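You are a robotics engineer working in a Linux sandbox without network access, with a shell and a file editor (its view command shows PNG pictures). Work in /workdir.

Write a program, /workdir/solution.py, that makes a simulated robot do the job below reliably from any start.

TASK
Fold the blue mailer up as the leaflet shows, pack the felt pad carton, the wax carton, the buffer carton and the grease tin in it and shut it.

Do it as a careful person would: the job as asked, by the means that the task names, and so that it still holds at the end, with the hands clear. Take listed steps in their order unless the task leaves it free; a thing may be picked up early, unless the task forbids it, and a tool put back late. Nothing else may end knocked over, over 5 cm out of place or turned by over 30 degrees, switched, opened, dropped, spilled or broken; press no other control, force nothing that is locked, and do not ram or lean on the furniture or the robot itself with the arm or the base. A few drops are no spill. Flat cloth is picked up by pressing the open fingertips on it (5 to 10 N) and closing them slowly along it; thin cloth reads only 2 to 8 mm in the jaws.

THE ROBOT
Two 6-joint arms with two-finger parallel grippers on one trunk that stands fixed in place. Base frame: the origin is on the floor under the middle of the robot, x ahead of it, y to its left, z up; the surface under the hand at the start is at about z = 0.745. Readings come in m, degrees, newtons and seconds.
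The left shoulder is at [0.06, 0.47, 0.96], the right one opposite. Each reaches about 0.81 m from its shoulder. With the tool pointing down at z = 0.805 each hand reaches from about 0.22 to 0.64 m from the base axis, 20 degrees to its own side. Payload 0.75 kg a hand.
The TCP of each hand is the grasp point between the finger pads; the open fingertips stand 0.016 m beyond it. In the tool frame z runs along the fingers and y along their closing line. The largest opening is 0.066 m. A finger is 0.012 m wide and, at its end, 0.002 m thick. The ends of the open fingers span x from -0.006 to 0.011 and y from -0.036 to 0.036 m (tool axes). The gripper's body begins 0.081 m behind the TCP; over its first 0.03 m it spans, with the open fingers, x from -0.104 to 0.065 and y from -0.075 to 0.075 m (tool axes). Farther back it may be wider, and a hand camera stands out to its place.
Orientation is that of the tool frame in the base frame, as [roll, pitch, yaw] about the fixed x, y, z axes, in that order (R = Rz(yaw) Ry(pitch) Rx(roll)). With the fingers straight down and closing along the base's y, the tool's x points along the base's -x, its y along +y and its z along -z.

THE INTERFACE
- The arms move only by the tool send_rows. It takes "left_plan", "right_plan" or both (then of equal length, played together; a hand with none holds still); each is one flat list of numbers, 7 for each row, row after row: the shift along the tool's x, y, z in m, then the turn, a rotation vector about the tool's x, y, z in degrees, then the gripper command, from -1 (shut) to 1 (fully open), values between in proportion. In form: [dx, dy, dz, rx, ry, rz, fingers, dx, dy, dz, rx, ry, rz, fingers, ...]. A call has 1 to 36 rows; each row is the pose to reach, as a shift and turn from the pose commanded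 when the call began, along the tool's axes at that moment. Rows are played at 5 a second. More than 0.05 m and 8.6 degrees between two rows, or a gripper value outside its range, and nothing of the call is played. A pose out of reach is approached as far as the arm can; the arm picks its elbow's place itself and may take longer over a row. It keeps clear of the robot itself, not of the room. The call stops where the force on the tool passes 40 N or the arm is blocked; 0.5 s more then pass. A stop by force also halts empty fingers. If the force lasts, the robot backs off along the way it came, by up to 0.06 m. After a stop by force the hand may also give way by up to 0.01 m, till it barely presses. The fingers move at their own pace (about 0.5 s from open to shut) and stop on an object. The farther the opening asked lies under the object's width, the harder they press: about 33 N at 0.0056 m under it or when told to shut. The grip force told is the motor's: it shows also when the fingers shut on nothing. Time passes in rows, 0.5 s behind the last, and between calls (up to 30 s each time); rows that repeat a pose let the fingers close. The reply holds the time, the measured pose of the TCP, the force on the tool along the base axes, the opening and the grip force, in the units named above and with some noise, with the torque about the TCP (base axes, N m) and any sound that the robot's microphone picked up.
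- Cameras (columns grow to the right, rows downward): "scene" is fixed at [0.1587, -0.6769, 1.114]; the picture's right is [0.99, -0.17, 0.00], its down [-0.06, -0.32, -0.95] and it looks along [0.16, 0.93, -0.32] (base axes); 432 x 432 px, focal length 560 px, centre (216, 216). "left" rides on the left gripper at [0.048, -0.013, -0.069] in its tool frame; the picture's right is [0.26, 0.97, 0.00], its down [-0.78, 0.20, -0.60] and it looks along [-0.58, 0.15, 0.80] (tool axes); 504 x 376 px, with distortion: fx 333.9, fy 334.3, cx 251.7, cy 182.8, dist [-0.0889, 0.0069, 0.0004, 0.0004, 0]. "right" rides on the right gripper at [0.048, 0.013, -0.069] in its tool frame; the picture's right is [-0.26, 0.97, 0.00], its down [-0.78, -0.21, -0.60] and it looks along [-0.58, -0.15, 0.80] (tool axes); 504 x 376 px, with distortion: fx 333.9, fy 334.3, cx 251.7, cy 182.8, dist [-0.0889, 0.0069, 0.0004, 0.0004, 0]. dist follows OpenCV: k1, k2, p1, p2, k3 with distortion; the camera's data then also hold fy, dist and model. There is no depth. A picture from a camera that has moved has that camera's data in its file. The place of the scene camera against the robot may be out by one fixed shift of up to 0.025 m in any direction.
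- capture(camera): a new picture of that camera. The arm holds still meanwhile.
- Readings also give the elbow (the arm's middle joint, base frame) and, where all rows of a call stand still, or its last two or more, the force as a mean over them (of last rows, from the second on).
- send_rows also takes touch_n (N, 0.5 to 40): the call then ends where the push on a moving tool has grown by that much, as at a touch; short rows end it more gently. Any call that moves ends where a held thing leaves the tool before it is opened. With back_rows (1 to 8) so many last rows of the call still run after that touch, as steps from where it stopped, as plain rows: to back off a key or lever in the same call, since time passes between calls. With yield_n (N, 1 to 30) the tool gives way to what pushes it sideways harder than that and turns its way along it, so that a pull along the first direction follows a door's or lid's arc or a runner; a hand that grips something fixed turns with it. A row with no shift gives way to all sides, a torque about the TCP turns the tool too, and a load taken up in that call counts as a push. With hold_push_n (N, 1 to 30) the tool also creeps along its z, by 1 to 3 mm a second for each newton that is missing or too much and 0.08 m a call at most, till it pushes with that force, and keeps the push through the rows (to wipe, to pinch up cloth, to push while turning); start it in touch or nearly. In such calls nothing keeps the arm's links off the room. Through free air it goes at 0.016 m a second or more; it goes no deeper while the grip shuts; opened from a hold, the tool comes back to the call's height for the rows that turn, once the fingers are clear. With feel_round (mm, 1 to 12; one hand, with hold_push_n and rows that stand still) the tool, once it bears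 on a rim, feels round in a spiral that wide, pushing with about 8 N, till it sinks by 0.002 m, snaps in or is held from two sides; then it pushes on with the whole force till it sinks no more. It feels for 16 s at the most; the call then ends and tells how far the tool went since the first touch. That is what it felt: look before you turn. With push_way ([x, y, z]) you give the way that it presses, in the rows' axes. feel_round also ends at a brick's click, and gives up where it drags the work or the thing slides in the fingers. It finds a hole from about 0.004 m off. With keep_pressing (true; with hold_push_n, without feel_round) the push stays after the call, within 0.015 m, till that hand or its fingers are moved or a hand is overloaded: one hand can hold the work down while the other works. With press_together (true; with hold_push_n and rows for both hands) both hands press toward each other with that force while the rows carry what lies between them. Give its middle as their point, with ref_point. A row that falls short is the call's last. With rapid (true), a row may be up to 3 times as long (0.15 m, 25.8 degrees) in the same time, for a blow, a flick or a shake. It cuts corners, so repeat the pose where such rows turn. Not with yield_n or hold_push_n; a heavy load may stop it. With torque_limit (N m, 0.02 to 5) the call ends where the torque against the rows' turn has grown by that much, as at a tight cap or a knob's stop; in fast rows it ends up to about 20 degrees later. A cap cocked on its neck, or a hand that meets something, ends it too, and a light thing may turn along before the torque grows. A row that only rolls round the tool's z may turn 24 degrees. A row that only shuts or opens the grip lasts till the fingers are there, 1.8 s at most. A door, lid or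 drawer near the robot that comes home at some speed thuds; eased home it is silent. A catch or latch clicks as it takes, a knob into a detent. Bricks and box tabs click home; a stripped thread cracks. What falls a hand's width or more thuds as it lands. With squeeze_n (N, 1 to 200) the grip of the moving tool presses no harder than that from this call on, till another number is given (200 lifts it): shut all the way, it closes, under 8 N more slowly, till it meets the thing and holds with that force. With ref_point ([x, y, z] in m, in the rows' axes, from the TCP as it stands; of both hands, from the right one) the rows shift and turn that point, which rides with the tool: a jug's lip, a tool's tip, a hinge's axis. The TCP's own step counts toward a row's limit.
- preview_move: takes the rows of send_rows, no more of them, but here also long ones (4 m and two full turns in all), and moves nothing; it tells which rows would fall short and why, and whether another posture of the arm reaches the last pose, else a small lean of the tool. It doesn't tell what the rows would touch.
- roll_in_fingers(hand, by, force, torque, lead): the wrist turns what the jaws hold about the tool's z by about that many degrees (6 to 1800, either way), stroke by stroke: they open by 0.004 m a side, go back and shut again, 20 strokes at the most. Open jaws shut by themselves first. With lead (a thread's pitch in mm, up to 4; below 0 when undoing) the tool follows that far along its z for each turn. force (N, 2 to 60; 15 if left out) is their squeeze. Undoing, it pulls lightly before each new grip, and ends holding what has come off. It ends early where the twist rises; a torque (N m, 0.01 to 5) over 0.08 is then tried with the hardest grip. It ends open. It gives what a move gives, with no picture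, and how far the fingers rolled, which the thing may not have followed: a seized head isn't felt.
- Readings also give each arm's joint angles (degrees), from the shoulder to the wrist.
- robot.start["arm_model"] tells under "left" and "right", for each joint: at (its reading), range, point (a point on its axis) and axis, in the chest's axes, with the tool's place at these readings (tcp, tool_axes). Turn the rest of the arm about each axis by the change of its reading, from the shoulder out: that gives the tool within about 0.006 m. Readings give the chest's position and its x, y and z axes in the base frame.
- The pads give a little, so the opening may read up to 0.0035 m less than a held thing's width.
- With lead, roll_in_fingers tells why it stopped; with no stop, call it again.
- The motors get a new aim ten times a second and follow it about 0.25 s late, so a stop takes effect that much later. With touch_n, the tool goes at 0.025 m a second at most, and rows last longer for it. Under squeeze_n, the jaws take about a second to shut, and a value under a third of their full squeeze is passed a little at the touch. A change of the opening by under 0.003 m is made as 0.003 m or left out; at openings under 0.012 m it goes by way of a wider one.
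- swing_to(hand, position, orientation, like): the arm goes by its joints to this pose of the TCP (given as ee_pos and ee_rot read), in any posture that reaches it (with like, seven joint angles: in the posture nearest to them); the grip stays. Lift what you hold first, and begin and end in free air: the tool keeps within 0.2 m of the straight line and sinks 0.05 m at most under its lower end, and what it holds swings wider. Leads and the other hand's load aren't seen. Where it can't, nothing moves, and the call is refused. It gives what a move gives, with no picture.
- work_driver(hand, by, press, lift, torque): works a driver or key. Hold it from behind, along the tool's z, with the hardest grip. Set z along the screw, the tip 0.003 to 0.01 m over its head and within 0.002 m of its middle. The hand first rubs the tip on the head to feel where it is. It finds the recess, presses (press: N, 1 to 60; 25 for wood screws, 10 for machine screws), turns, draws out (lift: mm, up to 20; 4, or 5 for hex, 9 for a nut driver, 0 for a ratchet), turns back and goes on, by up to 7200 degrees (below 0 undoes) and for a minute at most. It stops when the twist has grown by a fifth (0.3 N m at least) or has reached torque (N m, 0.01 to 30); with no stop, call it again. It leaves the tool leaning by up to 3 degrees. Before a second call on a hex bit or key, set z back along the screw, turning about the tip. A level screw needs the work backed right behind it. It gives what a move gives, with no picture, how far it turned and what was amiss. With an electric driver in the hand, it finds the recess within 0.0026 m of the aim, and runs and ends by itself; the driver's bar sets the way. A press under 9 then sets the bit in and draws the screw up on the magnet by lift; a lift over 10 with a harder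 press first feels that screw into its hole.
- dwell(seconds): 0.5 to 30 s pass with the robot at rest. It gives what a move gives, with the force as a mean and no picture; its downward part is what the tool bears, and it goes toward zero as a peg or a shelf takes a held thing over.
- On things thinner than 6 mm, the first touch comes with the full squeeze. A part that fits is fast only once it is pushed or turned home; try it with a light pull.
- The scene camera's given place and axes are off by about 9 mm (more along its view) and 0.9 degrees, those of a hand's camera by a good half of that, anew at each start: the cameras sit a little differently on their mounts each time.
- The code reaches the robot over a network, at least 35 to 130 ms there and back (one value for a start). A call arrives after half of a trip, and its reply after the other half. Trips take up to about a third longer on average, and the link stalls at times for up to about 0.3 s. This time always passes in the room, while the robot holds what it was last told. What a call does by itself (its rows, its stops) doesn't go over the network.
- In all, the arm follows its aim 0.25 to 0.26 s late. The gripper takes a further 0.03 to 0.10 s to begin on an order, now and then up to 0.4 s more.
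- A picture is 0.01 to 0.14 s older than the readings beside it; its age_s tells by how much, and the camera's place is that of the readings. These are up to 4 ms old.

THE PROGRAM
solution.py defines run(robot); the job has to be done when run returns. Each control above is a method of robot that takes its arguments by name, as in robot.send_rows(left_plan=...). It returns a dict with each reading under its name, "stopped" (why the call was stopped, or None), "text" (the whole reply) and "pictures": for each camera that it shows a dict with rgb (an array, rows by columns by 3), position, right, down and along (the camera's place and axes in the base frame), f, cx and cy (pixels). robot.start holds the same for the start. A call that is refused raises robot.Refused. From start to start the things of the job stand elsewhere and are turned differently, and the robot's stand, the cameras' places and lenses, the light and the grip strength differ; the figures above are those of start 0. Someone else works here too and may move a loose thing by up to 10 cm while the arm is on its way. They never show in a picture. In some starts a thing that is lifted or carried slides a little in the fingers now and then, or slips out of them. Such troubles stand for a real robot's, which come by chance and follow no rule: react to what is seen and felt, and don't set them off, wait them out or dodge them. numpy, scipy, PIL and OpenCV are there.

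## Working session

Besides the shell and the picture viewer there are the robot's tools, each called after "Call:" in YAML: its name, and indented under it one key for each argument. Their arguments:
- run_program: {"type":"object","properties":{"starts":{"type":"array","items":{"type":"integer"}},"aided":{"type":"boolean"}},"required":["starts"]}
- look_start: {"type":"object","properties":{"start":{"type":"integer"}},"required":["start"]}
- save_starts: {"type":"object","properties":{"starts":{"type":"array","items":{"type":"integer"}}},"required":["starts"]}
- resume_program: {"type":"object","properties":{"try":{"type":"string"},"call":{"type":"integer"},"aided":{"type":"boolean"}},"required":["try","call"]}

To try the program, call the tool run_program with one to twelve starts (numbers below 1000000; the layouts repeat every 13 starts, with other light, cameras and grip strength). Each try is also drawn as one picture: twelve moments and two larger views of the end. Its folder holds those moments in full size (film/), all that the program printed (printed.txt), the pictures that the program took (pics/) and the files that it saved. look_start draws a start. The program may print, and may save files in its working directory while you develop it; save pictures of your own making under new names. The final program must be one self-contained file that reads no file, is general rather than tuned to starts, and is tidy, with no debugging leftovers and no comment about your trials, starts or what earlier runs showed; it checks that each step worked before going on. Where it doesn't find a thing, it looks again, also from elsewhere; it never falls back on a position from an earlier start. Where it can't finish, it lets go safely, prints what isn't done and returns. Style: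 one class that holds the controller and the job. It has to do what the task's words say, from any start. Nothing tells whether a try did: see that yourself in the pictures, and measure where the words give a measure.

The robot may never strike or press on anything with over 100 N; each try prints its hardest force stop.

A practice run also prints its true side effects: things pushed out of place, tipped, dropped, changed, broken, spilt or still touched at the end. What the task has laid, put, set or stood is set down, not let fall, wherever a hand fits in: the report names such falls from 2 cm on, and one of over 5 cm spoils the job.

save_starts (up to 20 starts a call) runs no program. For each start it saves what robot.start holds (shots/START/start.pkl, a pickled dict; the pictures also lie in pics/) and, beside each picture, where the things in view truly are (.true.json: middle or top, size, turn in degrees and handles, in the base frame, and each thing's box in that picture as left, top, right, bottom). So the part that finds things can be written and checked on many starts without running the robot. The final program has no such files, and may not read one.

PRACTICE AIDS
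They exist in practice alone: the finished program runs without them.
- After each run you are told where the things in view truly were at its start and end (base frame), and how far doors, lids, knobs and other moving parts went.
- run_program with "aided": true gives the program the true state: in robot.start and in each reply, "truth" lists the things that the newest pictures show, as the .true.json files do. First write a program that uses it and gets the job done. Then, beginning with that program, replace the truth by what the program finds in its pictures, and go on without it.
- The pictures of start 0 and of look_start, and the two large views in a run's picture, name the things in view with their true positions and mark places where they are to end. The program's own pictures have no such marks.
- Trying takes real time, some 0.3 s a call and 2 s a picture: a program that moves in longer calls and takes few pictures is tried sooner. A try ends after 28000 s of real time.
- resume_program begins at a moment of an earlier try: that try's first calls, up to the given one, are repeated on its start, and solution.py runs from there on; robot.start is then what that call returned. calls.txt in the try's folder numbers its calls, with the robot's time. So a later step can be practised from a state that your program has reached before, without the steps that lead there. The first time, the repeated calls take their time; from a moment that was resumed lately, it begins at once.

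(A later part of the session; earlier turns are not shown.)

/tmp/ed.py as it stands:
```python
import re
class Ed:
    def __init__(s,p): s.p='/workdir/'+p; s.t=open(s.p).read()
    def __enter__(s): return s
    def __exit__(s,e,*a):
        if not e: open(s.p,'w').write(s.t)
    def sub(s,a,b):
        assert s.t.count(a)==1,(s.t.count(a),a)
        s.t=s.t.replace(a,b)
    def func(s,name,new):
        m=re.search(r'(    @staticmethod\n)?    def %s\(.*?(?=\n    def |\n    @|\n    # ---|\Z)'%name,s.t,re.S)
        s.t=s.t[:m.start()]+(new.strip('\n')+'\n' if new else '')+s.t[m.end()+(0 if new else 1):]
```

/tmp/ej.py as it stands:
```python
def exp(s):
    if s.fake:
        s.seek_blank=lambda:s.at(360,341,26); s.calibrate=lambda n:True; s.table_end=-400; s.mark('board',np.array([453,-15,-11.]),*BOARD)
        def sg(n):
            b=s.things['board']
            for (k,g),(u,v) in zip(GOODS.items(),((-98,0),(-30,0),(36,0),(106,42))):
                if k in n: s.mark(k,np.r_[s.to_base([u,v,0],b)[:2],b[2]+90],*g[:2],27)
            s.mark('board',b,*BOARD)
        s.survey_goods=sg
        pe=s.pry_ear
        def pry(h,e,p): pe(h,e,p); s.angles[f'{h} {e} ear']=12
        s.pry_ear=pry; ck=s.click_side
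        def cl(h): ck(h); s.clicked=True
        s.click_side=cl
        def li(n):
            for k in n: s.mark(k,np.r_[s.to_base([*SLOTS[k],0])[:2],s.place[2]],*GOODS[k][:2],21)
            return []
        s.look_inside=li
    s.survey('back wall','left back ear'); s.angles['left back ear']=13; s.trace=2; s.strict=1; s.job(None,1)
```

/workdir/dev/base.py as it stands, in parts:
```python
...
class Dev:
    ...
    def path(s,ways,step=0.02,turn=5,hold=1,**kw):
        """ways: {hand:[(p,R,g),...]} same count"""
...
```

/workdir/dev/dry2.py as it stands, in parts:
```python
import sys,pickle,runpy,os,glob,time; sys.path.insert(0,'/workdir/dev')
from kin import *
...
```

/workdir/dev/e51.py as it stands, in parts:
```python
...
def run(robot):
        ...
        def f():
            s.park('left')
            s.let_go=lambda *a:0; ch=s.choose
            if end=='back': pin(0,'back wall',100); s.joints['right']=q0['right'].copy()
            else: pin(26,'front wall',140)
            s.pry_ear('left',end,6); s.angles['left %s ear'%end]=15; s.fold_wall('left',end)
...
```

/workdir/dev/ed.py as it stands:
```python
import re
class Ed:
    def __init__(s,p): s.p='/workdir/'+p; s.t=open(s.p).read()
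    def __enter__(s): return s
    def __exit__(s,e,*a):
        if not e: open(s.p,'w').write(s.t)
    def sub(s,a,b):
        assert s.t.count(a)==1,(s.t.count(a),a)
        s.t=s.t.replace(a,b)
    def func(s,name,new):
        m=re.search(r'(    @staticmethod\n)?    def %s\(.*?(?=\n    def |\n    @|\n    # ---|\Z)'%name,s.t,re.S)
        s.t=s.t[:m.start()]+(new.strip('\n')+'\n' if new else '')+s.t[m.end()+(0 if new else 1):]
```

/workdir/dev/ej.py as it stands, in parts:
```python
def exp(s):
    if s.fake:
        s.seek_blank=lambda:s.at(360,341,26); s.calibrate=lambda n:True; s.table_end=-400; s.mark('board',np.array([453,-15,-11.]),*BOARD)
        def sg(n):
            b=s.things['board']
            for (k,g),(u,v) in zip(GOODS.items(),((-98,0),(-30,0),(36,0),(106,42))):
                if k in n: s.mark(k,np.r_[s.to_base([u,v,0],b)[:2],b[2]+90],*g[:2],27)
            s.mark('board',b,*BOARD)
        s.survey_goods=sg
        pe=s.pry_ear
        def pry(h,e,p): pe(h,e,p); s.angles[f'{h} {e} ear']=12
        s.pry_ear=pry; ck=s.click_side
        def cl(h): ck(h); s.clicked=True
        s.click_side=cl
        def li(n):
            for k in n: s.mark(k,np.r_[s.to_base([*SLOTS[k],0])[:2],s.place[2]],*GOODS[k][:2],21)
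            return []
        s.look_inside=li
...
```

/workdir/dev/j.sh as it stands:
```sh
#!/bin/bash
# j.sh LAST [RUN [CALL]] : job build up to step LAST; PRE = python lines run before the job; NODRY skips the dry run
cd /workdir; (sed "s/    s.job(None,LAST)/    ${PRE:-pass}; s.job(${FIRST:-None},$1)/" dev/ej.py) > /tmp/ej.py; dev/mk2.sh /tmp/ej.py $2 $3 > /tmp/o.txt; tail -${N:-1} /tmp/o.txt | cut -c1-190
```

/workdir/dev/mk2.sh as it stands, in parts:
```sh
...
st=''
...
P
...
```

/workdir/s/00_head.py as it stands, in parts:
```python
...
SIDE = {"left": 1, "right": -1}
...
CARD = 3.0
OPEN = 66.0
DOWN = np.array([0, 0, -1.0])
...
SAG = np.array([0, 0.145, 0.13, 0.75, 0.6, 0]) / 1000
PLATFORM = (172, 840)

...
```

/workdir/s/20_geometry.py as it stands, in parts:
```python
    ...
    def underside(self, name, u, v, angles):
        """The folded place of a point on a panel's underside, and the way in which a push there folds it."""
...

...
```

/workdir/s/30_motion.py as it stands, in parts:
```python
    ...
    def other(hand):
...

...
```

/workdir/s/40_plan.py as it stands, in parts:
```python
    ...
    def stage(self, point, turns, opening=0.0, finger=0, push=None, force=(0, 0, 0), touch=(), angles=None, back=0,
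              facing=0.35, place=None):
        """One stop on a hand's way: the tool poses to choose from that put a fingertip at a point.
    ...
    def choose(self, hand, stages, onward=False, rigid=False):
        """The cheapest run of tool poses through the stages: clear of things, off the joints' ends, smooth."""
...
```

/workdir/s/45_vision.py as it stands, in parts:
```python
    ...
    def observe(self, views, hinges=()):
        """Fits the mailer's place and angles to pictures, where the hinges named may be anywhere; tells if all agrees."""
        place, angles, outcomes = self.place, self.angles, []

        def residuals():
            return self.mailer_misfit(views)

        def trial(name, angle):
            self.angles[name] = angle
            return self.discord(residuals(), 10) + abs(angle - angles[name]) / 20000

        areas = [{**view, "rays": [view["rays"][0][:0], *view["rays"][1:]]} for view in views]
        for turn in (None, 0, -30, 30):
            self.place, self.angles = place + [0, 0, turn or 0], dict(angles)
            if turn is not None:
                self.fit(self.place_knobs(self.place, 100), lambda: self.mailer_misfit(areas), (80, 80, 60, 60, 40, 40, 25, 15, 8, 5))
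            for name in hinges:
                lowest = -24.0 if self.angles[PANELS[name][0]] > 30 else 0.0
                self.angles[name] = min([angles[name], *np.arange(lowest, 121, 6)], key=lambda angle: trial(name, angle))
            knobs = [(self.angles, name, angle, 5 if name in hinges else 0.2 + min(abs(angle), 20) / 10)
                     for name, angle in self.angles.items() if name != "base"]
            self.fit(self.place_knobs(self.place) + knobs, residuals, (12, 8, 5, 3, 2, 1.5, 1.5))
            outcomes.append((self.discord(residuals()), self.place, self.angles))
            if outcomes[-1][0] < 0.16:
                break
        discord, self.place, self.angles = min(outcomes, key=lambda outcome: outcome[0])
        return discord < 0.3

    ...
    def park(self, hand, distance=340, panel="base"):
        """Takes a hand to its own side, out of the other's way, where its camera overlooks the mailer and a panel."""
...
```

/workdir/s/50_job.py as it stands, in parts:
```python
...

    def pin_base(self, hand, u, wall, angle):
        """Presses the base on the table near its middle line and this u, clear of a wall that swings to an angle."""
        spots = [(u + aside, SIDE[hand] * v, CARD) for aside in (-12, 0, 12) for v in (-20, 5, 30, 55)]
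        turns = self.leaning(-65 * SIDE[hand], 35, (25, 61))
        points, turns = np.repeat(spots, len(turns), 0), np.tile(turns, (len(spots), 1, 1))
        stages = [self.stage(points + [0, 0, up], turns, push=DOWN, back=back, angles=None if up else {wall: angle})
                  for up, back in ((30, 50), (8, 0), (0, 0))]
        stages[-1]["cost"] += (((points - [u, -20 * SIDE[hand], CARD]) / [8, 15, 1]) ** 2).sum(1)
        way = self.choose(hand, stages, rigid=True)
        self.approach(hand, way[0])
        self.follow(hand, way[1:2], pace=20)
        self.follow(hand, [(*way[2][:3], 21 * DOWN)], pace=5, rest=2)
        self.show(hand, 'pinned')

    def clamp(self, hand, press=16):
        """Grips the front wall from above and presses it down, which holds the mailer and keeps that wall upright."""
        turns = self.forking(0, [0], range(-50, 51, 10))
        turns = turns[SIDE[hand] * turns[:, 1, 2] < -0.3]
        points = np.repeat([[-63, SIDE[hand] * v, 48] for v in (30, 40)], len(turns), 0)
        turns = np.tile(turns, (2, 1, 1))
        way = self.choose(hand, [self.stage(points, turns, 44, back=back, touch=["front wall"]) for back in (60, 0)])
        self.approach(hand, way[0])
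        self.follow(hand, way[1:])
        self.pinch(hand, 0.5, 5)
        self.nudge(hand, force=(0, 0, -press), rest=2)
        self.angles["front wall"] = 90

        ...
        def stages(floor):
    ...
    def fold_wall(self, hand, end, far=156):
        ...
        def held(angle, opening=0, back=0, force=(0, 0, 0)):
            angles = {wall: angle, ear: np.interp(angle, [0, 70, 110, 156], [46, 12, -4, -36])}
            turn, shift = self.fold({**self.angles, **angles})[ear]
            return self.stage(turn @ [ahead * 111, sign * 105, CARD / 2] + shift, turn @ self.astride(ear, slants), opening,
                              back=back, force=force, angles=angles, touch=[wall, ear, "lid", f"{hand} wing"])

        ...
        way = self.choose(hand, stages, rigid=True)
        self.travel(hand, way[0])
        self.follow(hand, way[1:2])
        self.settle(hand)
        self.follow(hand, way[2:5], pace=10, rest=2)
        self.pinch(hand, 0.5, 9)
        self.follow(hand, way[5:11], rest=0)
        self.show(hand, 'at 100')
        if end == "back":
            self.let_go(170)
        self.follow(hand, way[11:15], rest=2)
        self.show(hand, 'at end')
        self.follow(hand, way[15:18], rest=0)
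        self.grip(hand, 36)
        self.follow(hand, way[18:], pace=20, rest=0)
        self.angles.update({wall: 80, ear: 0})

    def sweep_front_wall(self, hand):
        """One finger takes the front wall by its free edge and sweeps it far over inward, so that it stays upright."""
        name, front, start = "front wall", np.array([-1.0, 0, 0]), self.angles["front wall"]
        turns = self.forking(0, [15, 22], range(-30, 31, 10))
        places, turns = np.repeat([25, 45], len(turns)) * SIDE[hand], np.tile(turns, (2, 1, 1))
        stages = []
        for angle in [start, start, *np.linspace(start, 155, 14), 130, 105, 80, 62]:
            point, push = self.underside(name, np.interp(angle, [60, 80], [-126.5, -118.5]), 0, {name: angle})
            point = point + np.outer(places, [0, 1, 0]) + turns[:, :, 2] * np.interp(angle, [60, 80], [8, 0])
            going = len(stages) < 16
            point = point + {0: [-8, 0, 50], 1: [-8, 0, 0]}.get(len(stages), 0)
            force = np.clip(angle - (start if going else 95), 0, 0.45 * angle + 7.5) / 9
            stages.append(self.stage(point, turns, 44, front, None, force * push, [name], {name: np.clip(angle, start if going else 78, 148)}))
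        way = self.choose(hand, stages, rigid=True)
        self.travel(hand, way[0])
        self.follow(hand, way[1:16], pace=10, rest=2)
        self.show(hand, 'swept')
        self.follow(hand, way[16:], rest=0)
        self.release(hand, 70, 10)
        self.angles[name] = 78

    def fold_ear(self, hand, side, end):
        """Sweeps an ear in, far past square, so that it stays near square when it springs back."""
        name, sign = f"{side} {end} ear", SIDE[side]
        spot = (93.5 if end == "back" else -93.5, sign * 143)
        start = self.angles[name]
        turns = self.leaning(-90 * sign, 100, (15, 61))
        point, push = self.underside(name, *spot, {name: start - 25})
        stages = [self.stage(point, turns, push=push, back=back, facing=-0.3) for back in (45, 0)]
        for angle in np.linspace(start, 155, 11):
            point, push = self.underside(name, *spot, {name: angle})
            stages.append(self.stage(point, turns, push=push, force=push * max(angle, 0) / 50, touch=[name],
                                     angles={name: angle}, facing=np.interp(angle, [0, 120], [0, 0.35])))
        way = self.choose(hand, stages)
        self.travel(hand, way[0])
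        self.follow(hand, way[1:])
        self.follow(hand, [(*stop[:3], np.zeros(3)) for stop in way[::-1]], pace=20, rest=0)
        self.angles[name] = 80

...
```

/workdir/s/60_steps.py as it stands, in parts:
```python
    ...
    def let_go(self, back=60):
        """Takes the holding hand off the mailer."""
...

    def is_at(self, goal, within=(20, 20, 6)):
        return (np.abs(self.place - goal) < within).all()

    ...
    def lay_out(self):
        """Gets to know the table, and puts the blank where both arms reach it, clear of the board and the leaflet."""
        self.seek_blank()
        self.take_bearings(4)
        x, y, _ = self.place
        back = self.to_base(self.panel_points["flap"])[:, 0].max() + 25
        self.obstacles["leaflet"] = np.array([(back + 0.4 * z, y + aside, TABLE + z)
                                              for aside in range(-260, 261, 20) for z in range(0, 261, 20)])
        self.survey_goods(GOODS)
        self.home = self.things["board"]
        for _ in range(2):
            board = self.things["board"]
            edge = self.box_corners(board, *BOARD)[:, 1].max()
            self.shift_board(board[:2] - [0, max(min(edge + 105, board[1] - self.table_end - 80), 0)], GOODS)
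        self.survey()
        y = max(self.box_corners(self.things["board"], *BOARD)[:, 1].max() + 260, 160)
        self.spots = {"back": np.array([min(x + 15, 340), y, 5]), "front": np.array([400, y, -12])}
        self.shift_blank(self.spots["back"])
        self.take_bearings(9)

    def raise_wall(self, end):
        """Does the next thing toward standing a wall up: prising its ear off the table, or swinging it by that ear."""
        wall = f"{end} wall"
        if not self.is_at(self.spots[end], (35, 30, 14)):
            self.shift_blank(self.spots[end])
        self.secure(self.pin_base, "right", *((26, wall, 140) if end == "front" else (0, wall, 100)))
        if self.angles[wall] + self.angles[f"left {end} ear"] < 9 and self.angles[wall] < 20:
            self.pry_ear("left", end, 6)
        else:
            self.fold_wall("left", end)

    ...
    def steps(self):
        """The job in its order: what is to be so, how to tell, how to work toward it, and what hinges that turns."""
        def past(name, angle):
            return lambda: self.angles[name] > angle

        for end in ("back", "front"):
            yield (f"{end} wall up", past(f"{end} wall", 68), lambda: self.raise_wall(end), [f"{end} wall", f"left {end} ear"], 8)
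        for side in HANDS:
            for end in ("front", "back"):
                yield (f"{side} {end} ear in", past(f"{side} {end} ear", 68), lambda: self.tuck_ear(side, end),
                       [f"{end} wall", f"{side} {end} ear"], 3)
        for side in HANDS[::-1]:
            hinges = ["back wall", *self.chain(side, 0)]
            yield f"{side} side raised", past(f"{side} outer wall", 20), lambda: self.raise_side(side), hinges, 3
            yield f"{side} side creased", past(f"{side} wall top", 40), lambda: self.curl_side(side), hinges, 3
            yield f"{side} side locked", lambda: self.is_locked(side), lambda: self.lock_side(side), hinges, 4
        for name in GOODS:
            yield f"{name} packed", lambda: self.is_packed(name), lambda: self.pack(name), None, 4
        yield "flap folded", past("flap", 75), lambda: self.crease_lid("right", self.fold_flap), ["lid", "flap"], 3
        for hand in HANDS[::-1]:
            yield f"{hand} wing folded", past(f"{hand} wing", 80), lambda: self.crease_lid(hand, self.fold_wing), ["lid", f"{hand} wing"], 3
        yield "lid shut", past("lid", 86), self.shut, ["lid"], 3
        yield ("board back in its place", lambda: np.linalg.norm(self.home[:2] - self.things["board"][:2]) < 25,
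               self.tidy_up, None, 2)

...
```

Call:
resume_program:
  try: "098_start6"
  call: 185
  aided: true

```text
start 6: the program ran to its end; ended at 525 s after 107 calls; force stops 0; side effects: spares kit was pushed out of place; spares box is still touched; spares box left front ear is still touched; picture: runs/099_start6/film.png
truly, at the start (base frame, m): blue mailer middle [0.36, 0.341, 0.746], turned -64.0 degrees; felt pad carton middle [0.549, -0.035, 0.763], turned -101.0 degrees; blue mailer inside top [0.364, 0.343, 0.748], turned -64.0 degrees; wax carton middle [0.483, -0.021, 0.763], turned -101.0 degrees; buffer carton middle [0.418, -0.008, 0.763], turned -101.0 degrees; grease tin middle [0.341, -0.036, 0.763], turned -101.0 degrees; spares board middle [0.453, -0.015, 0.749], turned -101.0 degrees; blue mailer right inner wall middle [0.453, 0.156, 0.746], turned to 0.0 degrees (shut 90.0, open 0.0); blue mailer right front ear middle [0.334, 0.186, 0.746], turned to -0.0 degrees (shut 90.0, open 0.0); blue mailer front wall middle [0.276, 0.3, 0.746], turned to 0.0 degrees (shut 90.0, open 0.0); blue mailer right wall top middle [0.437, 0.188, 0.746], turned to 0.0 degrees (shut 90.0, open 0.0); blue mailer back wall middle [0.444, 0.383, 0.746], turned to -0.0 degrees (shut 90.0, open 0.0); blue mailer left outer wall middle [0.299, 0.463, 0.746], turned to 0.0 degrees (shut 90.0, open 0.0); blue mailer right outer wall middle [0.421, 0.22, 0.746], turned to 0.0 degrees (shut 90.0, open 0.0); blue mailer left front ear middle [0.22, 0.414, 0.746], turned to -0.0 degrees (shut 90.0, open 0.0); blue mailer left back ear middle [0.386, 0.497, 0.746], turned to 0.0 degrees (shut 90.0, open 0.0)
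truly, at the end (base frame, m): blue mailer middle [0.402, 0.157, 0.747], turned -99.0 degrees; felt pad carton middle [0.556, -0.209, 0.763], turned -98.0 degrees; blue mailer inside top [0.406, 0.156, 0.748], turned -99.0 degrees; wax carton middle [0.488, -0.199, 0.763], turned -98.0 degrees; buffer carton middle [0.423, -0.19, 0.763], turned -98.0 degrees; grease tin middle [0.347, -0.218, 0.763], turned -98.0 degrees; blue mailer left front ear middle [0.329, 0.291, 0.764], turned to 36.9 degrees (shut 90.0, open 0.0); blue mailer back wall middle [0.475, 0.146, 0.777], turned to 67.0 degrees (shut 90.0, open 0.0); blue mailer right back ear middle [0.458, 0.019, 0.774], turned to -6.5 degrees (shut 90.0, open 0.0); blue mailer right outer wall middle [0.381, 0.022, 0.747], turned to 0.0 degrees (shut 90.0, open 0.0); blue mailer left outer wall middle [0.422, 0.291, 0.747], turned to 0.0 degrees (shut 90.0, open 0.0); blue mailer front wall middle [0.309, 0.171, 0.748], turned to 1.1 degrees (shut 90.0, open 0.0); blue mailer left wall top middle [0.428, 0.327, 0.747], turned to -0.0 degrees (shut 90.0, open 0.0); blue mailer right wall top middle [0.376, -0.013, 0.747], turned to 0.1 degrees (shut 90.0, open 0.0); blue mailer lid middle [0.512, 0.14, 0.861], turned to -0.4 degrees (shut 90.0, open 0.0); blue mailer right lid wing middle [0.495, 0.025, 0.862], turned to 0.0 degrees (shut 90.0, open 0.0)
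truly, parts that move: blue mailer right inner wall turns from 90 (shut) to 0 (open) degrees: 0 at the start, 0 to 0 on the way, 0 at the end; blue mailer right front ear turns from 90 (shut) to 0 (open) degrees: -0 at the start, -0 to 0.1 on the way, 0.1 at the end; blue mailer front wall turns from 90 (shut) to 0 (open) degrees: 0 at the start, 0 to 1.1 on the way, 1.1 at the end; blue mailer right wall top turns from 90 (shut) to 0 (open) degrees: 0 at the start, 0 to 0.1 on the way, 0.1 at the end; blue mailer back wall turns from 90 (shut) to 0 (open) degrees: -0 at the start, -0 to 145.1 on the way, 67 at the end; blue mailer left outer wall turns from 90 (shut) to 0 (open) degrees: 0 at the start, 0 to 2.1 on the way, 0 at the end; blue mailer right outer wall turns from 90 (shut) to 0 (open) degrees: 0 at the start, 0 to 0 on the way, 0 at the end; blue mailer left front ear turns from 90 (shut) to 0 (open) degrees: -0 at the start, -0 to 44 on the way, 36.9 at the end
@366 obs0 0.10 356,166,7 e-1,2,0 bw=-0 lbe=13
== 0 back wall up @366
@374 obs1 0.09 356,166,7 e-1,2,0
@380 obs2 0.09 356,166,7 e-1,2,0
@383.8 pinned r -11,-10,3 e 1,-4,-2 F -3,-4,17 w0.0  M357,164,7 lbe=13
@385 obs3 0.10 356,167,7 e-1,3,0
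2 l 102,99,32 e -0,3,0 F -7,2,3 w66.0  lbe=29
3 l 111,106,7 e -0,3,2 F -8,3,5 w14.2  lbe=34
@406.7 pinch l 111,105,7 e 0,2,2 F -5,3,7 w2.0  lbe=45
2 l 102,107,30 e 0,2,-1 F 9,-1,-6 w2.0  lbe=30 bw=31
4 l 79,108,47 e -1,3,-0 F 6,-1,2 w2.0  lbe=15 bw=66
6 l 52,108,49 e -1,3,-1 F 6,1,15 w2.0  lbe=1 bw=101
@413.2 at 100 l 52,108,49 e -1,3,-1 F 6,1,15 w2.0 
2 l 30,108,39 e -2,3,-2 F 3,0,11 w2.4  M356,165,6 lbe=-15 bw=131
4 l 24,108,31 e 7,4,7 F 3,4,25 w4.4  M355,165,6 t2 lbe=-29 low=2 flap=-3 lfe=1 bw=145 lid=-13
@419.6 at end l 24,108,31 e 7,4,7 F 3,4,25 w4.4 
2 l 45,108,45 e 0,3,-3 F -4,1,9 w2.0  M350,167,3 t1 lbe=-0 bw=111 flap=-1 lid=-0
3 l 62,108,48 e -0,3,-3 F -5,1,9 w2.0  M350,167,3 t2 lbe=8 bw=88
2 l 57,147,66 e -3,-1,-1 F 4,1,-7 w36.0  M348,167,5 lbe=0 low=0 bw=74
3 l 54,189,81 e -3,0,-1 F 3,-0,-7 w36.0 
@435 obs4 0.11 348,170,5 e0,3,0 bw=73 lbe=0
== 1 front wall up @435
2 l -11,224,1 e -3,-0,-0 F -8,1,8 w0.0  M366,171,-3 bw=70
4 l 24,227,40 e -0,1,-1 F -0,1,-4 w0.0  M376,170,-9 bw=68
@461 obs5 0.15 376,173,-9 e-0,3,0 rbe=0(-6)
2 l 11,-6,3 e -2,-2,-0 F -15,4,26 w59.8  M400,158,-9 bw=67 rbe=-6
4 l 14,-2,3 e 2,2,-4 F -0,-0,-5 w58.0  M402,158,-9
5 l 14,-2,45 e 2,2,-3 F 0,1,-4 w58.0 
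@474 obs6 0.12 401,160,-9 e-1,2,0 bw=67 rbe=0(-6)
@480 obs7 0.13 401,161,-9 e-1,3,0 rbe=0(-6)
@483.3 pinned r 35,-34,4 e -2,-4,-2 F 1,4,13 w0.0 
@485 obs8 0.15 401,161,-9 e-1,3,0 rbe=0(-6)
@497.5 floor 1.3 l -90,122,8 e 0,-1,2 F -6,8,-2 w66.0  M402,157,-9 lfe=2
2 l -89,120,20 e 1,-1,1 F 3,6,-5 w66.0  lfe=15
4 l -89,114,34 e 1,-2,2 F 0,5,-5 w66.0  lfe=30
5 l -89,106,40 e 1,-7,2 F 1,2,-4 w66.0  lfe=44
@500.2 pried l -89,106,40 e 1,-7,2 F 1,2,-4 w66.0 
@505 obs9 0.14 401,159,-8 e-1,2,1 fw=1 lfe=16? rbe=0(-6)
2 l -100,100,32 e 1,3,0 F 3,2,-4 w66.0  lfe=29
front wall up: the left arm was stopped: out of reach
   at raise_wall:1407 fold_wall:999 follow:1605 follow:355 play:1600 play:313
ERR 
 M402,157,-9 lfe=37 fw=1
```

```bash
cd /workdir; cat > /tmp/e.py <<'E'
import sys; sys.path.insert(0,'/workdir/dev')
from ed import Ed
with Ed('s/50_job.py') as e:
    e.sub('''            self.let_go(170)
''','''            self.angles[wall] = 100
            self.let_go()
            self.park(self.other(hand), 400)
''')
    e.func('sweep_front_wall','')
with Ed('s/60_steps.py') as e:
    e.sub('(35, 30, 14)','(22, 25, 8)')
    e.sub('within=(20, 20, 6)','within=(15, 18, 6)')
    e.sub('np.array([400, y, -12])','np.array([420, y, -18])')
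with Ed('s/00_head.py') as e:
    e.sub('PLATFORM = (172, 840)','PLATFORM = (178, 846)')
E
python3 /tmp/e.py; (cat dev/e51.py; echo "LOUD=False; PL=[(x,160,hd,'front') for x in (405,420,435) for hd in (-26,-18,-10)]") > /tmp/x.py; dev/mk2.sh /tmp/x.py | cut -c1-220;  awk '$2>430 && $2<437{print $1,$2,$4}' runs/099_start6/calls.txt | tr '\n' ';'
```

```text
405 160 -26 pin_:56/1 [38,-30] pry_:2/35 pry_:1/35 fold:144/-3
405 160 -18 pin_:54/1 [37,-30] pry_:2/35 pry_:1/35 fold:147/-3
405 160 -10 pin_:54/-3 [14,-30] pry_:2/35 pry_:1/35 fold:212/-10
420 160 -26 pin_:58/1 [38,-29] pry_:2/35 pry_:1/35 fold:236/-1
420 160 -18 pin_:58/3 [37,-55] pry_:2/35 pry_:1/35 fold:145/-3
420 160 -10 pin_:57/-3 [14,-29] pry_:2/35 pry_:1/35 fold:169/-3
435 160 -26 pin_:60/1 [38,-29] pry_:2/35 pry_:1/35 fold:232/-1
435 160 -18 pin_:60/3 [37,-55] pry_:2/35 pry_:1/35 fold:144/-3
435 160 -10 pin_:61/-1 [26,-55] pry_:2/35 pry_:1/35 fold:159/-3
dry ok: robot 0 s, cpu 11.7 s, max rotvec step 0.0
226 431.6 send_rows;227 433.4 send_rows;228 435.4 send_rows;229 435.5 capture;230 435.7 capture;231 435.8 capture;
```

```bash
cd /workdir; sed -i 's/\[46, 12, -4, -36\]/[51, 12, -4, -36]/' s/50_job.py; START=6 N=30 PRE="s.survey('back wall'); s.spots['front']=np.array([420,165,-18]); s.strict=1" FIRST=1 dev/j.sh 5 099_start6 228 | grep -v ^park
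```

```text
pin_base r q5 36 cost 51 gap 28 8 6 | 56/36/-131 56/36/-131 56/36/-131 fw:f 8 rfe:b[ 24  39 -59] 9
pry_ear l q5 67 cost 1 gap 32 22 20 20 22 24 26 28 29 33 40 | -161/21/-20 -161/21/-20 -161/21/-20 -161/21/-20
pry_ear l q5 67 cost 1 gap 32 22 20 19 21 23 25 26 28 33 40 | -161/21/-20 -161/21/-20 -161/21/-20 -161/21/-20
fold_wall l q5 -71 cost 131 gap 40 31 31 23 17 28 23 20 13 14 11 7 13 16 2 14 7 15 15 31 40 | -90/50/90 -94/60/137 -97/50/-105 -94/70/178 lw:b[-116  -11  -93] 4 lfe:b[ 22   0 -32] 32
== 2 left front ear in @525
clamp r q5 46 cost 2 gap 40 20 | 90/30/-180 90/30/-180
fold_ear l q5 -53 cost 8 gap 24 13 22 22 22 22 22 22 22 19 17 15 12 | -68/54/113 -68/54/113 -68/54/113 -101/51/101
== 3 left back ear in @525
fold_ear l q5 86 cost 19 gap 26 13 22 21 23 22 19 21 25 20 16 16 12 | -112/54/-128 -112/54/-113 -90/60/-90 -81/61/-84
== 4 right front ear in @525
clamp l q5 41 cost 2 gap 40 37 | -90/20/180 -90/20/180
fold_ear r q5 -29 cost 14 gap 22 11 18 19 19 19 19 20 20 20 20 14 11 | 90/50/-105 90/50/-90 90/50/-90 101/51/-86
== 5 right back ear in @525
fold_ear r q5 62 cost 60 gap 22 6 14 16 19 18 19 20 20 13 14 13 10 | 101/51/64 90/50/60 79/51/71 68/54/67 rbe:f 7 board:b[-39 -86 -71] 11
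dry ok: robot 221 s, cpu 15.7 s, max rotvec step 7.7state at 435.4 for 099_start6 call 228 time 435.4
```

Call:
resume_program:
  try: "099_start6"
  call: 228
  aided: true

```text
start 6: the program ran to its end; ended at 742 s after 155 calls; force stops 0; side effects: spares kit was pushed out of place; spares box front is still touched; picture: runs/100_start6/film.png
truly, at the start (base frame, m): blue mailer middle [0.36, 0.341, 0.746], turned -64.0 degrees; felt pad carton middle [0.549, -0.035, 0.763], turned -101.0 degrees; blue mailer inside top [0.364, 0.343, 0.748], turned -64.0 degrees; wax carton middle [0.483, -0.021, 0.763], turned -101.0 degrees; buffer carton middle [0.418, -0.008, 0.763], turned -101.0 degrees; grease tin middle [0.341, -0.036, 0.763], turned -101.0 degrees; spares board middle [0.453, -0.015, 0.749], turned -101.0 degrees; blue mailer right inner wall middle [0.453, 0.156, 0.746], turned to 0.0 degrees (shut 90.0, open 0.0); blue mailer right front ear middle [0.334, 0.186, 0.746], turned to -0.0 degrees (shut 90.0, open 0.0); blue mailer front wall middle [0.276, 0.3, 0.746], turned to 0.0 degrees (shut 90.0, open 0.0); blue mailer right wall top middle [0.437, 0.188, 0.746], turned to 0.0 degrees (shut 90.0, open 0.0); blue mailer back wall middle [0.444, 0.383, 0.746], turned to -0.0 degrees (shut 90.0, open 0.0); blue mailer left outer wall middle [0.299, 0.463, 0.746], turned to 0.0 degrees (shut 90.0, open 0.0); blue mailer right outer wall middle [0.421, 0.22, 0.746], turned to 0.0 degrees (shut 90.0, open 0.0); blue mailer left front ear middle [0.22, 0.414, 0.746], turned to -0.0 degrees (shut 90.0, open 0.0); blue mailer left back ear middle [0.386, 0.497, 0.746], turned to 0.0 degrees (shut 90.0, open 0.0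)
truly, at the end (base frame, m): blue mailer middle [0.41, 0.164, 0.747], turned -91.0 degrees; felt pad carton middle [0.556, -0.209, 0.763], turned -98.0 degrees; blue mailer inside top [0.414, 0.164, 0.748], turned -91.0 degrees; wax carton middle [0.488, -0.199, 0.763], turned -98.0 degrees; buffer carton middle [0.423, -0.19, 0.763], turned -98.0 degrees; grease tin middle [0.347, -0.218, 0.763], turned -98.0 degrees; blue mailer front wall middle [0.348, 0.165, 0.779], turned to 88.7 degrees (shut 90.0, open 0.0); blue mailer left front ear middle [0.377, 0.268, 0.778], turned to 81.5 degrees (shut 90.0, open 0.0); blue mailer left outer wall middle [0.412, 0.3, 0.747], turned to 0.0 degrees (shut 90.0, open 0.0); blue mailer left back ear middle [0.467, 0.27, 0.787], turned to 74.3 degrees (shut 90.0, open 0.0); blue mailer back wall middle [0.489, 0.163, 0.774], turned to 58.6 degrees (shut 90.0, open 0.0); blue mailer right front ear middle [0.331, 0.042, 0.777], turned to -33.9 degrees (shut 90.0, open 0.0); blue mailer left wall top middle [0.412, 0.336, 0.747], turned to -0.0 degrees (shut 90.0, open 0.0); blue mailer right lid wing middle [0.534, 0.046, 0.855], turned to 1.4 degrees (shut 90.0, open 0.0); blue mailer right back ear middle [0.464, 0.056, 0.787], turned to 74.5 degrees (shut 90.0, open 0.0); blue mailer right outer wall middle [0.409, 0.028, 0.747], turned to 0.0 degrees (shut 90.0, open 0.0)
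truly, parts that move: blue mailer right inner wall turns from 90 (shut) to 0 (open) degrees: 0 at the start, 0 to 0 on the way, -0 at the end; blue mailer right front ear turns from 90 (shut) to 0 (open) degrees: -0 at the start, -62.9 to 0.1 on the way, -33.9 at the end; blue mailer front wall turns from 90 (shut) to 0 (open) degrees: 0 at the start, 0 to 152.3 on the way, 88.7 at the end; blue mailer right wall top turns from 90 (shut) to 0 (open) degrees: 0 at the start, 0 to 0.1 on the way, 0.1 at the end; blue mailer back wall turns from 90 (shut) to 0 (open) degrees: -0 at the start, -0 to 145.1 on the way, 58.6 at the end; blue mailer left outer wall turns from 90 (shut) to 0 (open) degrees: 0 at the start, 0 to 2.1 on the way, 0 at the end; blue mailer right outer wall turns from 90 (shut) to 0 (open) degrees: 0 at the start, 0 to 0.8 on the way, 0 at the end; blue mailer left front ear turns from 90 (shut) to 0 (open) degrees: -0 at the start, -39.6 to 158 on the way, 81.5 at the end
@441 obs0 0.11 348,170,5 e-0,3,-0 bw=73? rbe=0(-6)
== 1 front wall up @441
@461 obs1 0.12 393,159,4 e-0,2,1 rbe=0(-6)
@478 obs2 0.12 423,162,-15 e-1,3,1 rbe=0(-6)
@483 obs3 0.13 424,162,-15 e-0,3,1 rbe=0(-6)
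@486.4 pinned r 23,-59,4 e -3,-4,-1 F -1,-1,14 w0.0  M424,159,-16 rbe=-6 bw=68
@488 obs4 0.15 424,162,-15 e0,3,1 rbe=0(-6)
@498.8 floor 1.5 l -91,122,6 e -1,-1,1 F -4,6,-2 w66.0  lfe=1
@500.4 pried l -89,104,40 e 1,-9,2 F -1,3,-4 w66.0  M424,159,-15 lfe=47
@505 obs5 0.11 424,161,-15 e-0,2,0 fw=0 lfe=19? rbe=0(-6)
@527.1 pinch l -110,103,6 e 1,-0,1 F 3,2,-1 w2.0  M423,159,-15 lfe=50
@532.9 at 100 l -49,108,47 e 4,3,-3 F -12,1,15 w2.0  M426,159,-17 lfe=-1 fw=99 rfe=-24
@536.3 at end l -13,105,26 e 4,1,2 F -14,0,27 w2.4  M426,158,-18 lfe=-40 rfe=-63 fw=152
@549 obs6 0.18 423,170,-14 e-0,4,1 fw=72(81) lfe=-4? rfe=0(-34) rbe=0(-6)
== 2 left front ear in @549
@558 obs7 0.14 425,170,-14 e-0,3,1 fw=77(81) rbe=0(-6)
@562 obs8 0.12 425,172,-14 e0,5,1 rfe=0(-34) rbe=0(-6)
@565.7 pinch r -60,-35,65 e 3,5,17 F -2,-12,3 w2.0  M429,165,-14 t1 fw=86 rfe=-34 bw=66 lfe=-5
@569 obs9 0.11 428,168,-14 e0,4,0 fw=85(82) rfe=0(-34) rbe=0(-6)
@575 obs10 0.11 410,167,-1 e0,3,0 rfe=0(-34) rbe=0(-6)
@597 obs11 0.14 410,165,-1 e0,1,0 bw=74 rfe=0(-34) rbe=0(-6)
@622 obs12 0.12 410,166,-0 e0,3,1 fw=82 lfe=85(82) rfe=0(-34) rbe=-0(-6)
== 3 left back ear in @622
@649 obs13 0.11 409,166,-0 e-1,3,1 bw=56 lbe=76 rfe=0(-34) rbe=-0(-6)
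== 4 right front ear in @649
@659 obs14 0.12 409,166,-1 e-1,2,0 rfe=0(-34) rbe=-0(-6)
@662 obs15 0.15 409,166,-1 e-1,2,0 rfe=0(-34)
@667.1 pinch l -63,29,48 e -0,-1,0 F -4,3,2 w2.4  M411,163,-1 fw=88 lfe=82 lbe=74 bw=56
@670 obs16 0.17 410,166,-0 e-0,2,1 rfe=0(-34)
@684 obs17 0.17 410,167,-0 e0,3,1 bw=75 rfe=0(-34)
@713 obs18 0.11 410,166,-0 e-0,2,1 fw=88 rfe=97(-34)
== 5 right back ear in @713
@742 obs19 0.12 410,167,-0 e-0,3,1 bw=60 rfe=97(-34) rbe=76
```

```bash
cd /workdir; cat dev/obs.py; ls runs/100_start6/film; awk '$2>556 && $2<570' runs/100_start6/calls.txt | cut -c1-150
```

```text
exec(open('/workdir/dev/vis.py').read())
def loadobs(run,n):
    return pickle.load(open(f'/workdir/runs/{run:03d}_start{n}/obs.pkl','rb'))
def setup(s,o):
    s.offset,s.mount,s.place,s.angles=copy.deepcopy((o['offset'],o['mount'],o['place'],o['angles']))
    return [s.sample_mailer({**v,'rgb':cv2.imdecode(v['rgb'],1).astype('f')}) for v in o['views']]
if __name__=='__main__':
    run,n=int(sys.argv[1]),int(sys.argv[2]); O=loadobs(run,n); s=Dev(Fake(n%13)); ims=[]
    for i in eval(sys.argv[3]):
        o=O[i]; V=setup(s,o); s.place,s.angles=o['outplace'],o['out']
        if len(sys.argv)>4: V=setup(s,o); MailerPacker.observe(s,V,o['hinges']); print(s.place.round(),o['trueplace'],'%.2f'%s.discord(s.mailer_misfit(V)))
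        ims+=[draw(s,v,s.mailer_faces(v),'%d %.2f'%(i,s.discord(s.mailer_misfit([v])))) for v in V]+[np.zeros((376,504,3),np.uint8)]*(3-len(V))
    sheet(ims,3,1)
00_361s.png
01_403s.png
02_461s.png
03_483s.png
04_505s.png
05_549s.png
06_569s.png
07_597s.png
08_649s.png
09_663s.png
10_713s.png
11_742s.png
299 558.5 s send_rows
300 558.6 s capture
301 558.7 s capture
302 558.9 s capture
303 561.6 s send_rows
304 561.6 s capture
305 561.8 s capture
306 564.1 s send_rows
307 565.7 s send_rows
308 567.1 s send_rows
309 568.7 s send_rows
310 568.8 s capture
311 568.9 s capture
```

```bash
cd /workdir; python3 dev/obs.py 100 6 "[8,9,18]"
```

```text
(no output)
```

View /tmp/a.png

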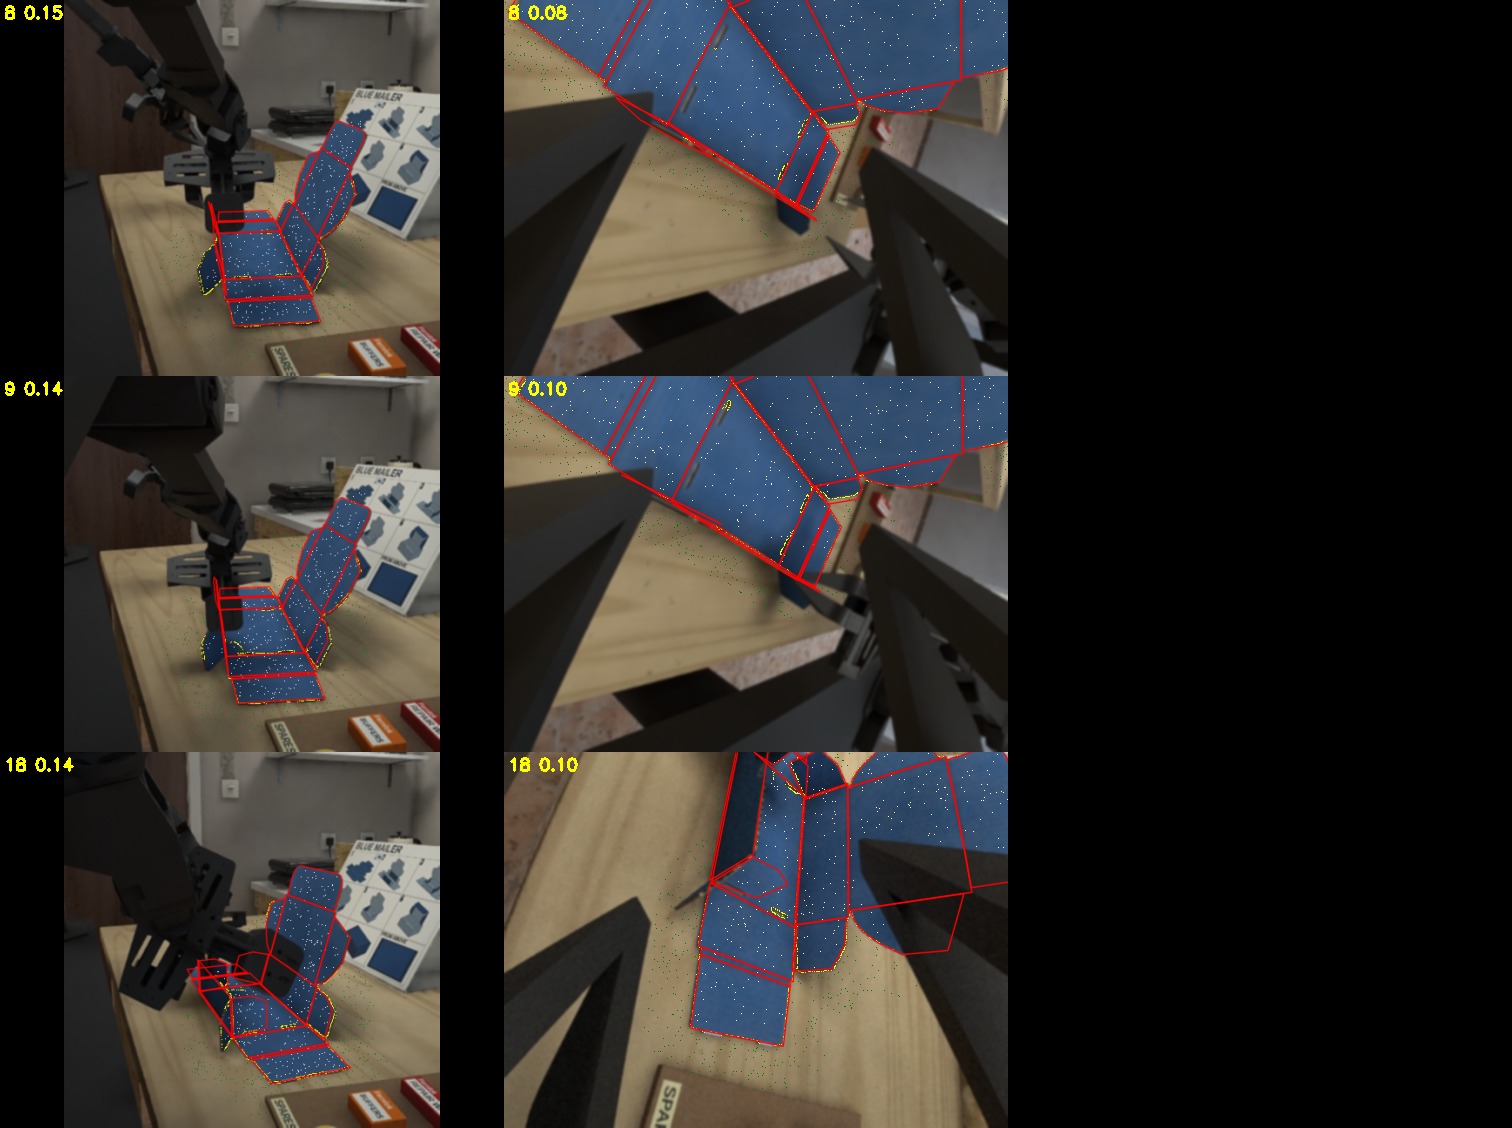

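```bash
cd /workdir; cat > /tmp/e.py <<'E'
import sys; sys.path.insert(0,'/workdir/dev')
from ed import Ed
with Ed('s/50_job.py') as e:
    e.sub('def pin_base(self, hand, u, wall, angle):','def pin_base(self, hand, u, wall, angles):')
    e.sub('clear of a wall that swings to an angle','clear of a wall that swings by these angles')
    e.sub('''        stages = [self.stage(points + [0, 0, up], turns, push=DOWN, back=back, angles=None if up else {wall: angle})
                  for up, back in ((30, 50), (8, 0), (0, 0))]
''','''        stages = [self.stage(points + [0, 0, up], turns, push=DOWN, back=back) for up, back in ((30, 50), (8, 0))]
        stages += [self.stage(points, turns, push=DOWN, angles={wall: angle}) for angle in angles]
''')
    e.sub('''        way = self.choose(hand, [self.stage(points, turns, 44, back=back, touch=["front wall"]) for back in (60, 0)])
''','''        way = self.choose(hand, [self.stage(points - [out, 0, 0], turns, opening, back=back, touch=["front wall"])
                                 for out, opening, back in ((6, OPEN, 60), (6, OPEN, 0), (0, 36, 0))])
''')
    e.sub('point, push = self.underside(name, *spot, {name: start - 25})','point, push = self.underside(name, *spot, {name: min(start, 0) - 25})')
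with Ed('s/60_steps.py') as e:
    e.sub('((26, wall, 140) if end == "front" else (0, wall, 100))','((26, wall, (70, 105, 140)) if end == "front" else (0, wall, (100,)))')
    e.sub('[f"{end} wall", f"left {end} ear"], 8)','[f"{end} wall", f"right {end} ear", f"left {end} ear"], 8)')
with Ed('s/45_vision.py') as e:
    e.sub('lowest = -24.0 if','lowest = -48.0 if')
E
python3 /tmp/e.py; python3 dev/obs.py 100 6 "[18]" redo;  (cat dev/e51.py | sed "s/'back wall',100/'back wall',(100,)/; s/'front wall',140/'front wall',(70,105,140)/"; echo "LOUD=True; PL=[(420,160,-18,'front'),(420,185,-18,'front')]") > /tmp/x.py; dev/mk2.sh /tmp/x.py | cut -c1-220 | grep " r q5\|^4"; START=6 N=40 PRE="s.survey('right front ear'); s.angles.update({'right front ear':-34} if s.fake else {}); s.strict=1" FIRST=4 dev/j.sh 8 100_start6 | grep -v ^park
```

```text
[410. 166.  -0.] [410. 164.  -1.] 0.11
choose r q5 36 cost 92 gap 21 8 5 5 -2 | 72/32/-57 72/32/-57 72/32/-57 72/32/-57 fw:f -1 rfe:f 1
420 160 -18 pin_:92/-2 [13,-55] pry_:2/35 pry_:1/35 fold:144/-3
choose r q5 20 cost 102 gap 24 10 1 5 -4 | 76/41/-31 76/41/-31 76/41/-31 76/41/-31 fw:f -3 rfe:f 4
420 185 -18 pin_:102/-4 [14,-54] pry_:2/35 pry_:1/35 fold:142/-3
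== 4 right front ear in @742
push_pane r q5 55 cost 88 gap 19 31 29 28 27 | 90/60/-30 90/60/-30 101/51/-11 112/54/-22
fold_ear r q5 50 cost 18 gap 21 13 23 19 19 19 20 22 20 19 19 19 14 | 27/22/138 0/30/-180 90/30/30 104/41/1
== 5 right back ear in @742
== 6 right side raised @742
push_pane r q5 46 cost 343 gap 12 34 26 28 26 | 68/54/-38 59/58/-29 81/61/-21 90/60/-30
lift_side r q5 45 cost 14 gap 8 8 10 24 40 40 40 40 39 | 90/37/90 90/37/90 90/37/90 90/37/90 board:f 9 buffer carton:b[  35 -112  -59] 37
== 7 right side creased @742
push_pane r q5 54 cost 522 gap 7 3 15 29 25 | 53/50/-38 45/57/-45 68/54/-38 76/41/-1 riw:b[-117   27 -117] 5 rwt:b[-140   17  -64] 32
crease_si r q5 68 cost 8 gap 23 25 39 40 40 40 38 38 38 36 33 30 26 20 14 23 23 | 90/30/90 90/45/90 90/45/90 90/45/90
== 8 right side locked @742
push_pane r q5 54 cost 499 gap 8 16 25 20 14 | 53/50/-8 45/57/-15 68/54/-8 76/41/-1 rw:f 9 lid:f 40
roll_side r q5 63 cost 75 gap 24 19 14 14 13 12 9 9 9 8 2 | 78/56/97 78/56/97 63/22/116 -11/20/-168 left:b[ -21   40 -169] 5 fw:b[ 44  35 -58] 6
clamp_ear l q5 53 cost 1 gap 34 29 | 10/20/-0 10/20/-0
dry ok: robot 196 s, cpu 6.4 s, max rotvec step 7.7state at 741.7 for 100_start6 call 381 time 741.7
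```

```bash
cd /workdir; cat > /tmp/e.py <<'E'
import sys; sys.path.insert(0,'/workdir/dev')
from ed import Ed
with Ed('s/50_job.py') as e:
    e.sub('def pin_base(self, hand, u, wall, angles):','def pin_base(self, hand, wall):')
    e.sub('near its middle line and this u, clear of a wall that swings by these angles','near its middle, clear of a wall that is to come up')
    e.sub('spots = [(u + aside, SIDE[hand] * v, CARD) for aside in (-12, 0, 12) for v in (-20, 5, 30, 55)]','spots = [(u, SIDE[hand] * v, CARD) for u in (-12, 0, 12) for v in (-20, 5, 30, 55)]')
    e.sub('for angle in angles]\n        stages[-1]','for angle in (65, 100)]\n        stages[-1]')
    e.sub('[u, -20 * SIDE[hand], CARD]) / [8, 15, 1]','[0, -20 * SIDE[hand], CARD]) / [8, 20, 1]')
    e.sub('''        if end == "back":
            self.angles[wall] = 100
            self.let_go()
            self.park(self.other(hand), 400)
''','''        self.angles[wall] = 100
        self.let_go()
        self.park(self.other(hand), 400)
''')
with Ed('s/60_steps.py') as e:
    e.sub('*((26, wall, (70, 105, 140)) if end == "front" else (0, wall, (100,))))','wall)')
E
python3 /tmp/e.py; sed -i "s/pin(0,'back wall',100)/pin('back wall')/; s/pin(26,'front wall',140)/pin('front wall'); s.joints['right']=q0['right'].copy()/" dev/e51.py; (cat dev/e51.py; echo "LOUD=True; PL=[(420,160,-18,'front'),(420,185,-18,'front')]") > /tmp/x.py; dev/mk2.sh /tmp/x.py | cut -c1-220 | grep " r q5\|^4"; START=6 N=1 PRE="s.survey('right front ear'); s.angles.update({'right front ear':-34} if s.fake else {}); s.strict=1" FIRST=4 dev/j.sh 8 100_start6 | grep -v ^park
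```

```text
choose r q5 40 cost 30 gap 31 18 18 6 | 90/30/-90 90/30/-90 90/30/-90 90/30/-90 rfe:b[-39  67 -73] 8 fw:f 14
choose r q5 76 cost 0 gap 40 | 108/20/120
420 160 -18 pin_:30/6 [-12,-54] pry_:2/35 pry_:1/35 fold:144/-3
choose r q5 25 cost 37 gap 30 17 16 2 | 90/40/-90 90/40/-90 90/40/-90 90/40/-90 rfe:b[-37  22 -77] 4 fw:f 14
choose r q5 60 cost 0 gap 40 | 108/30/105
420 185 -18 pin_:37/2 [-11,-54] pry_:2/35 pry_:1/35 fold:142/-3
dry ok: robot 196 s, cpu 6.7 s, max rotvec step 7.7state at 741.7 for 100_start6 call 381 time 741.7
```

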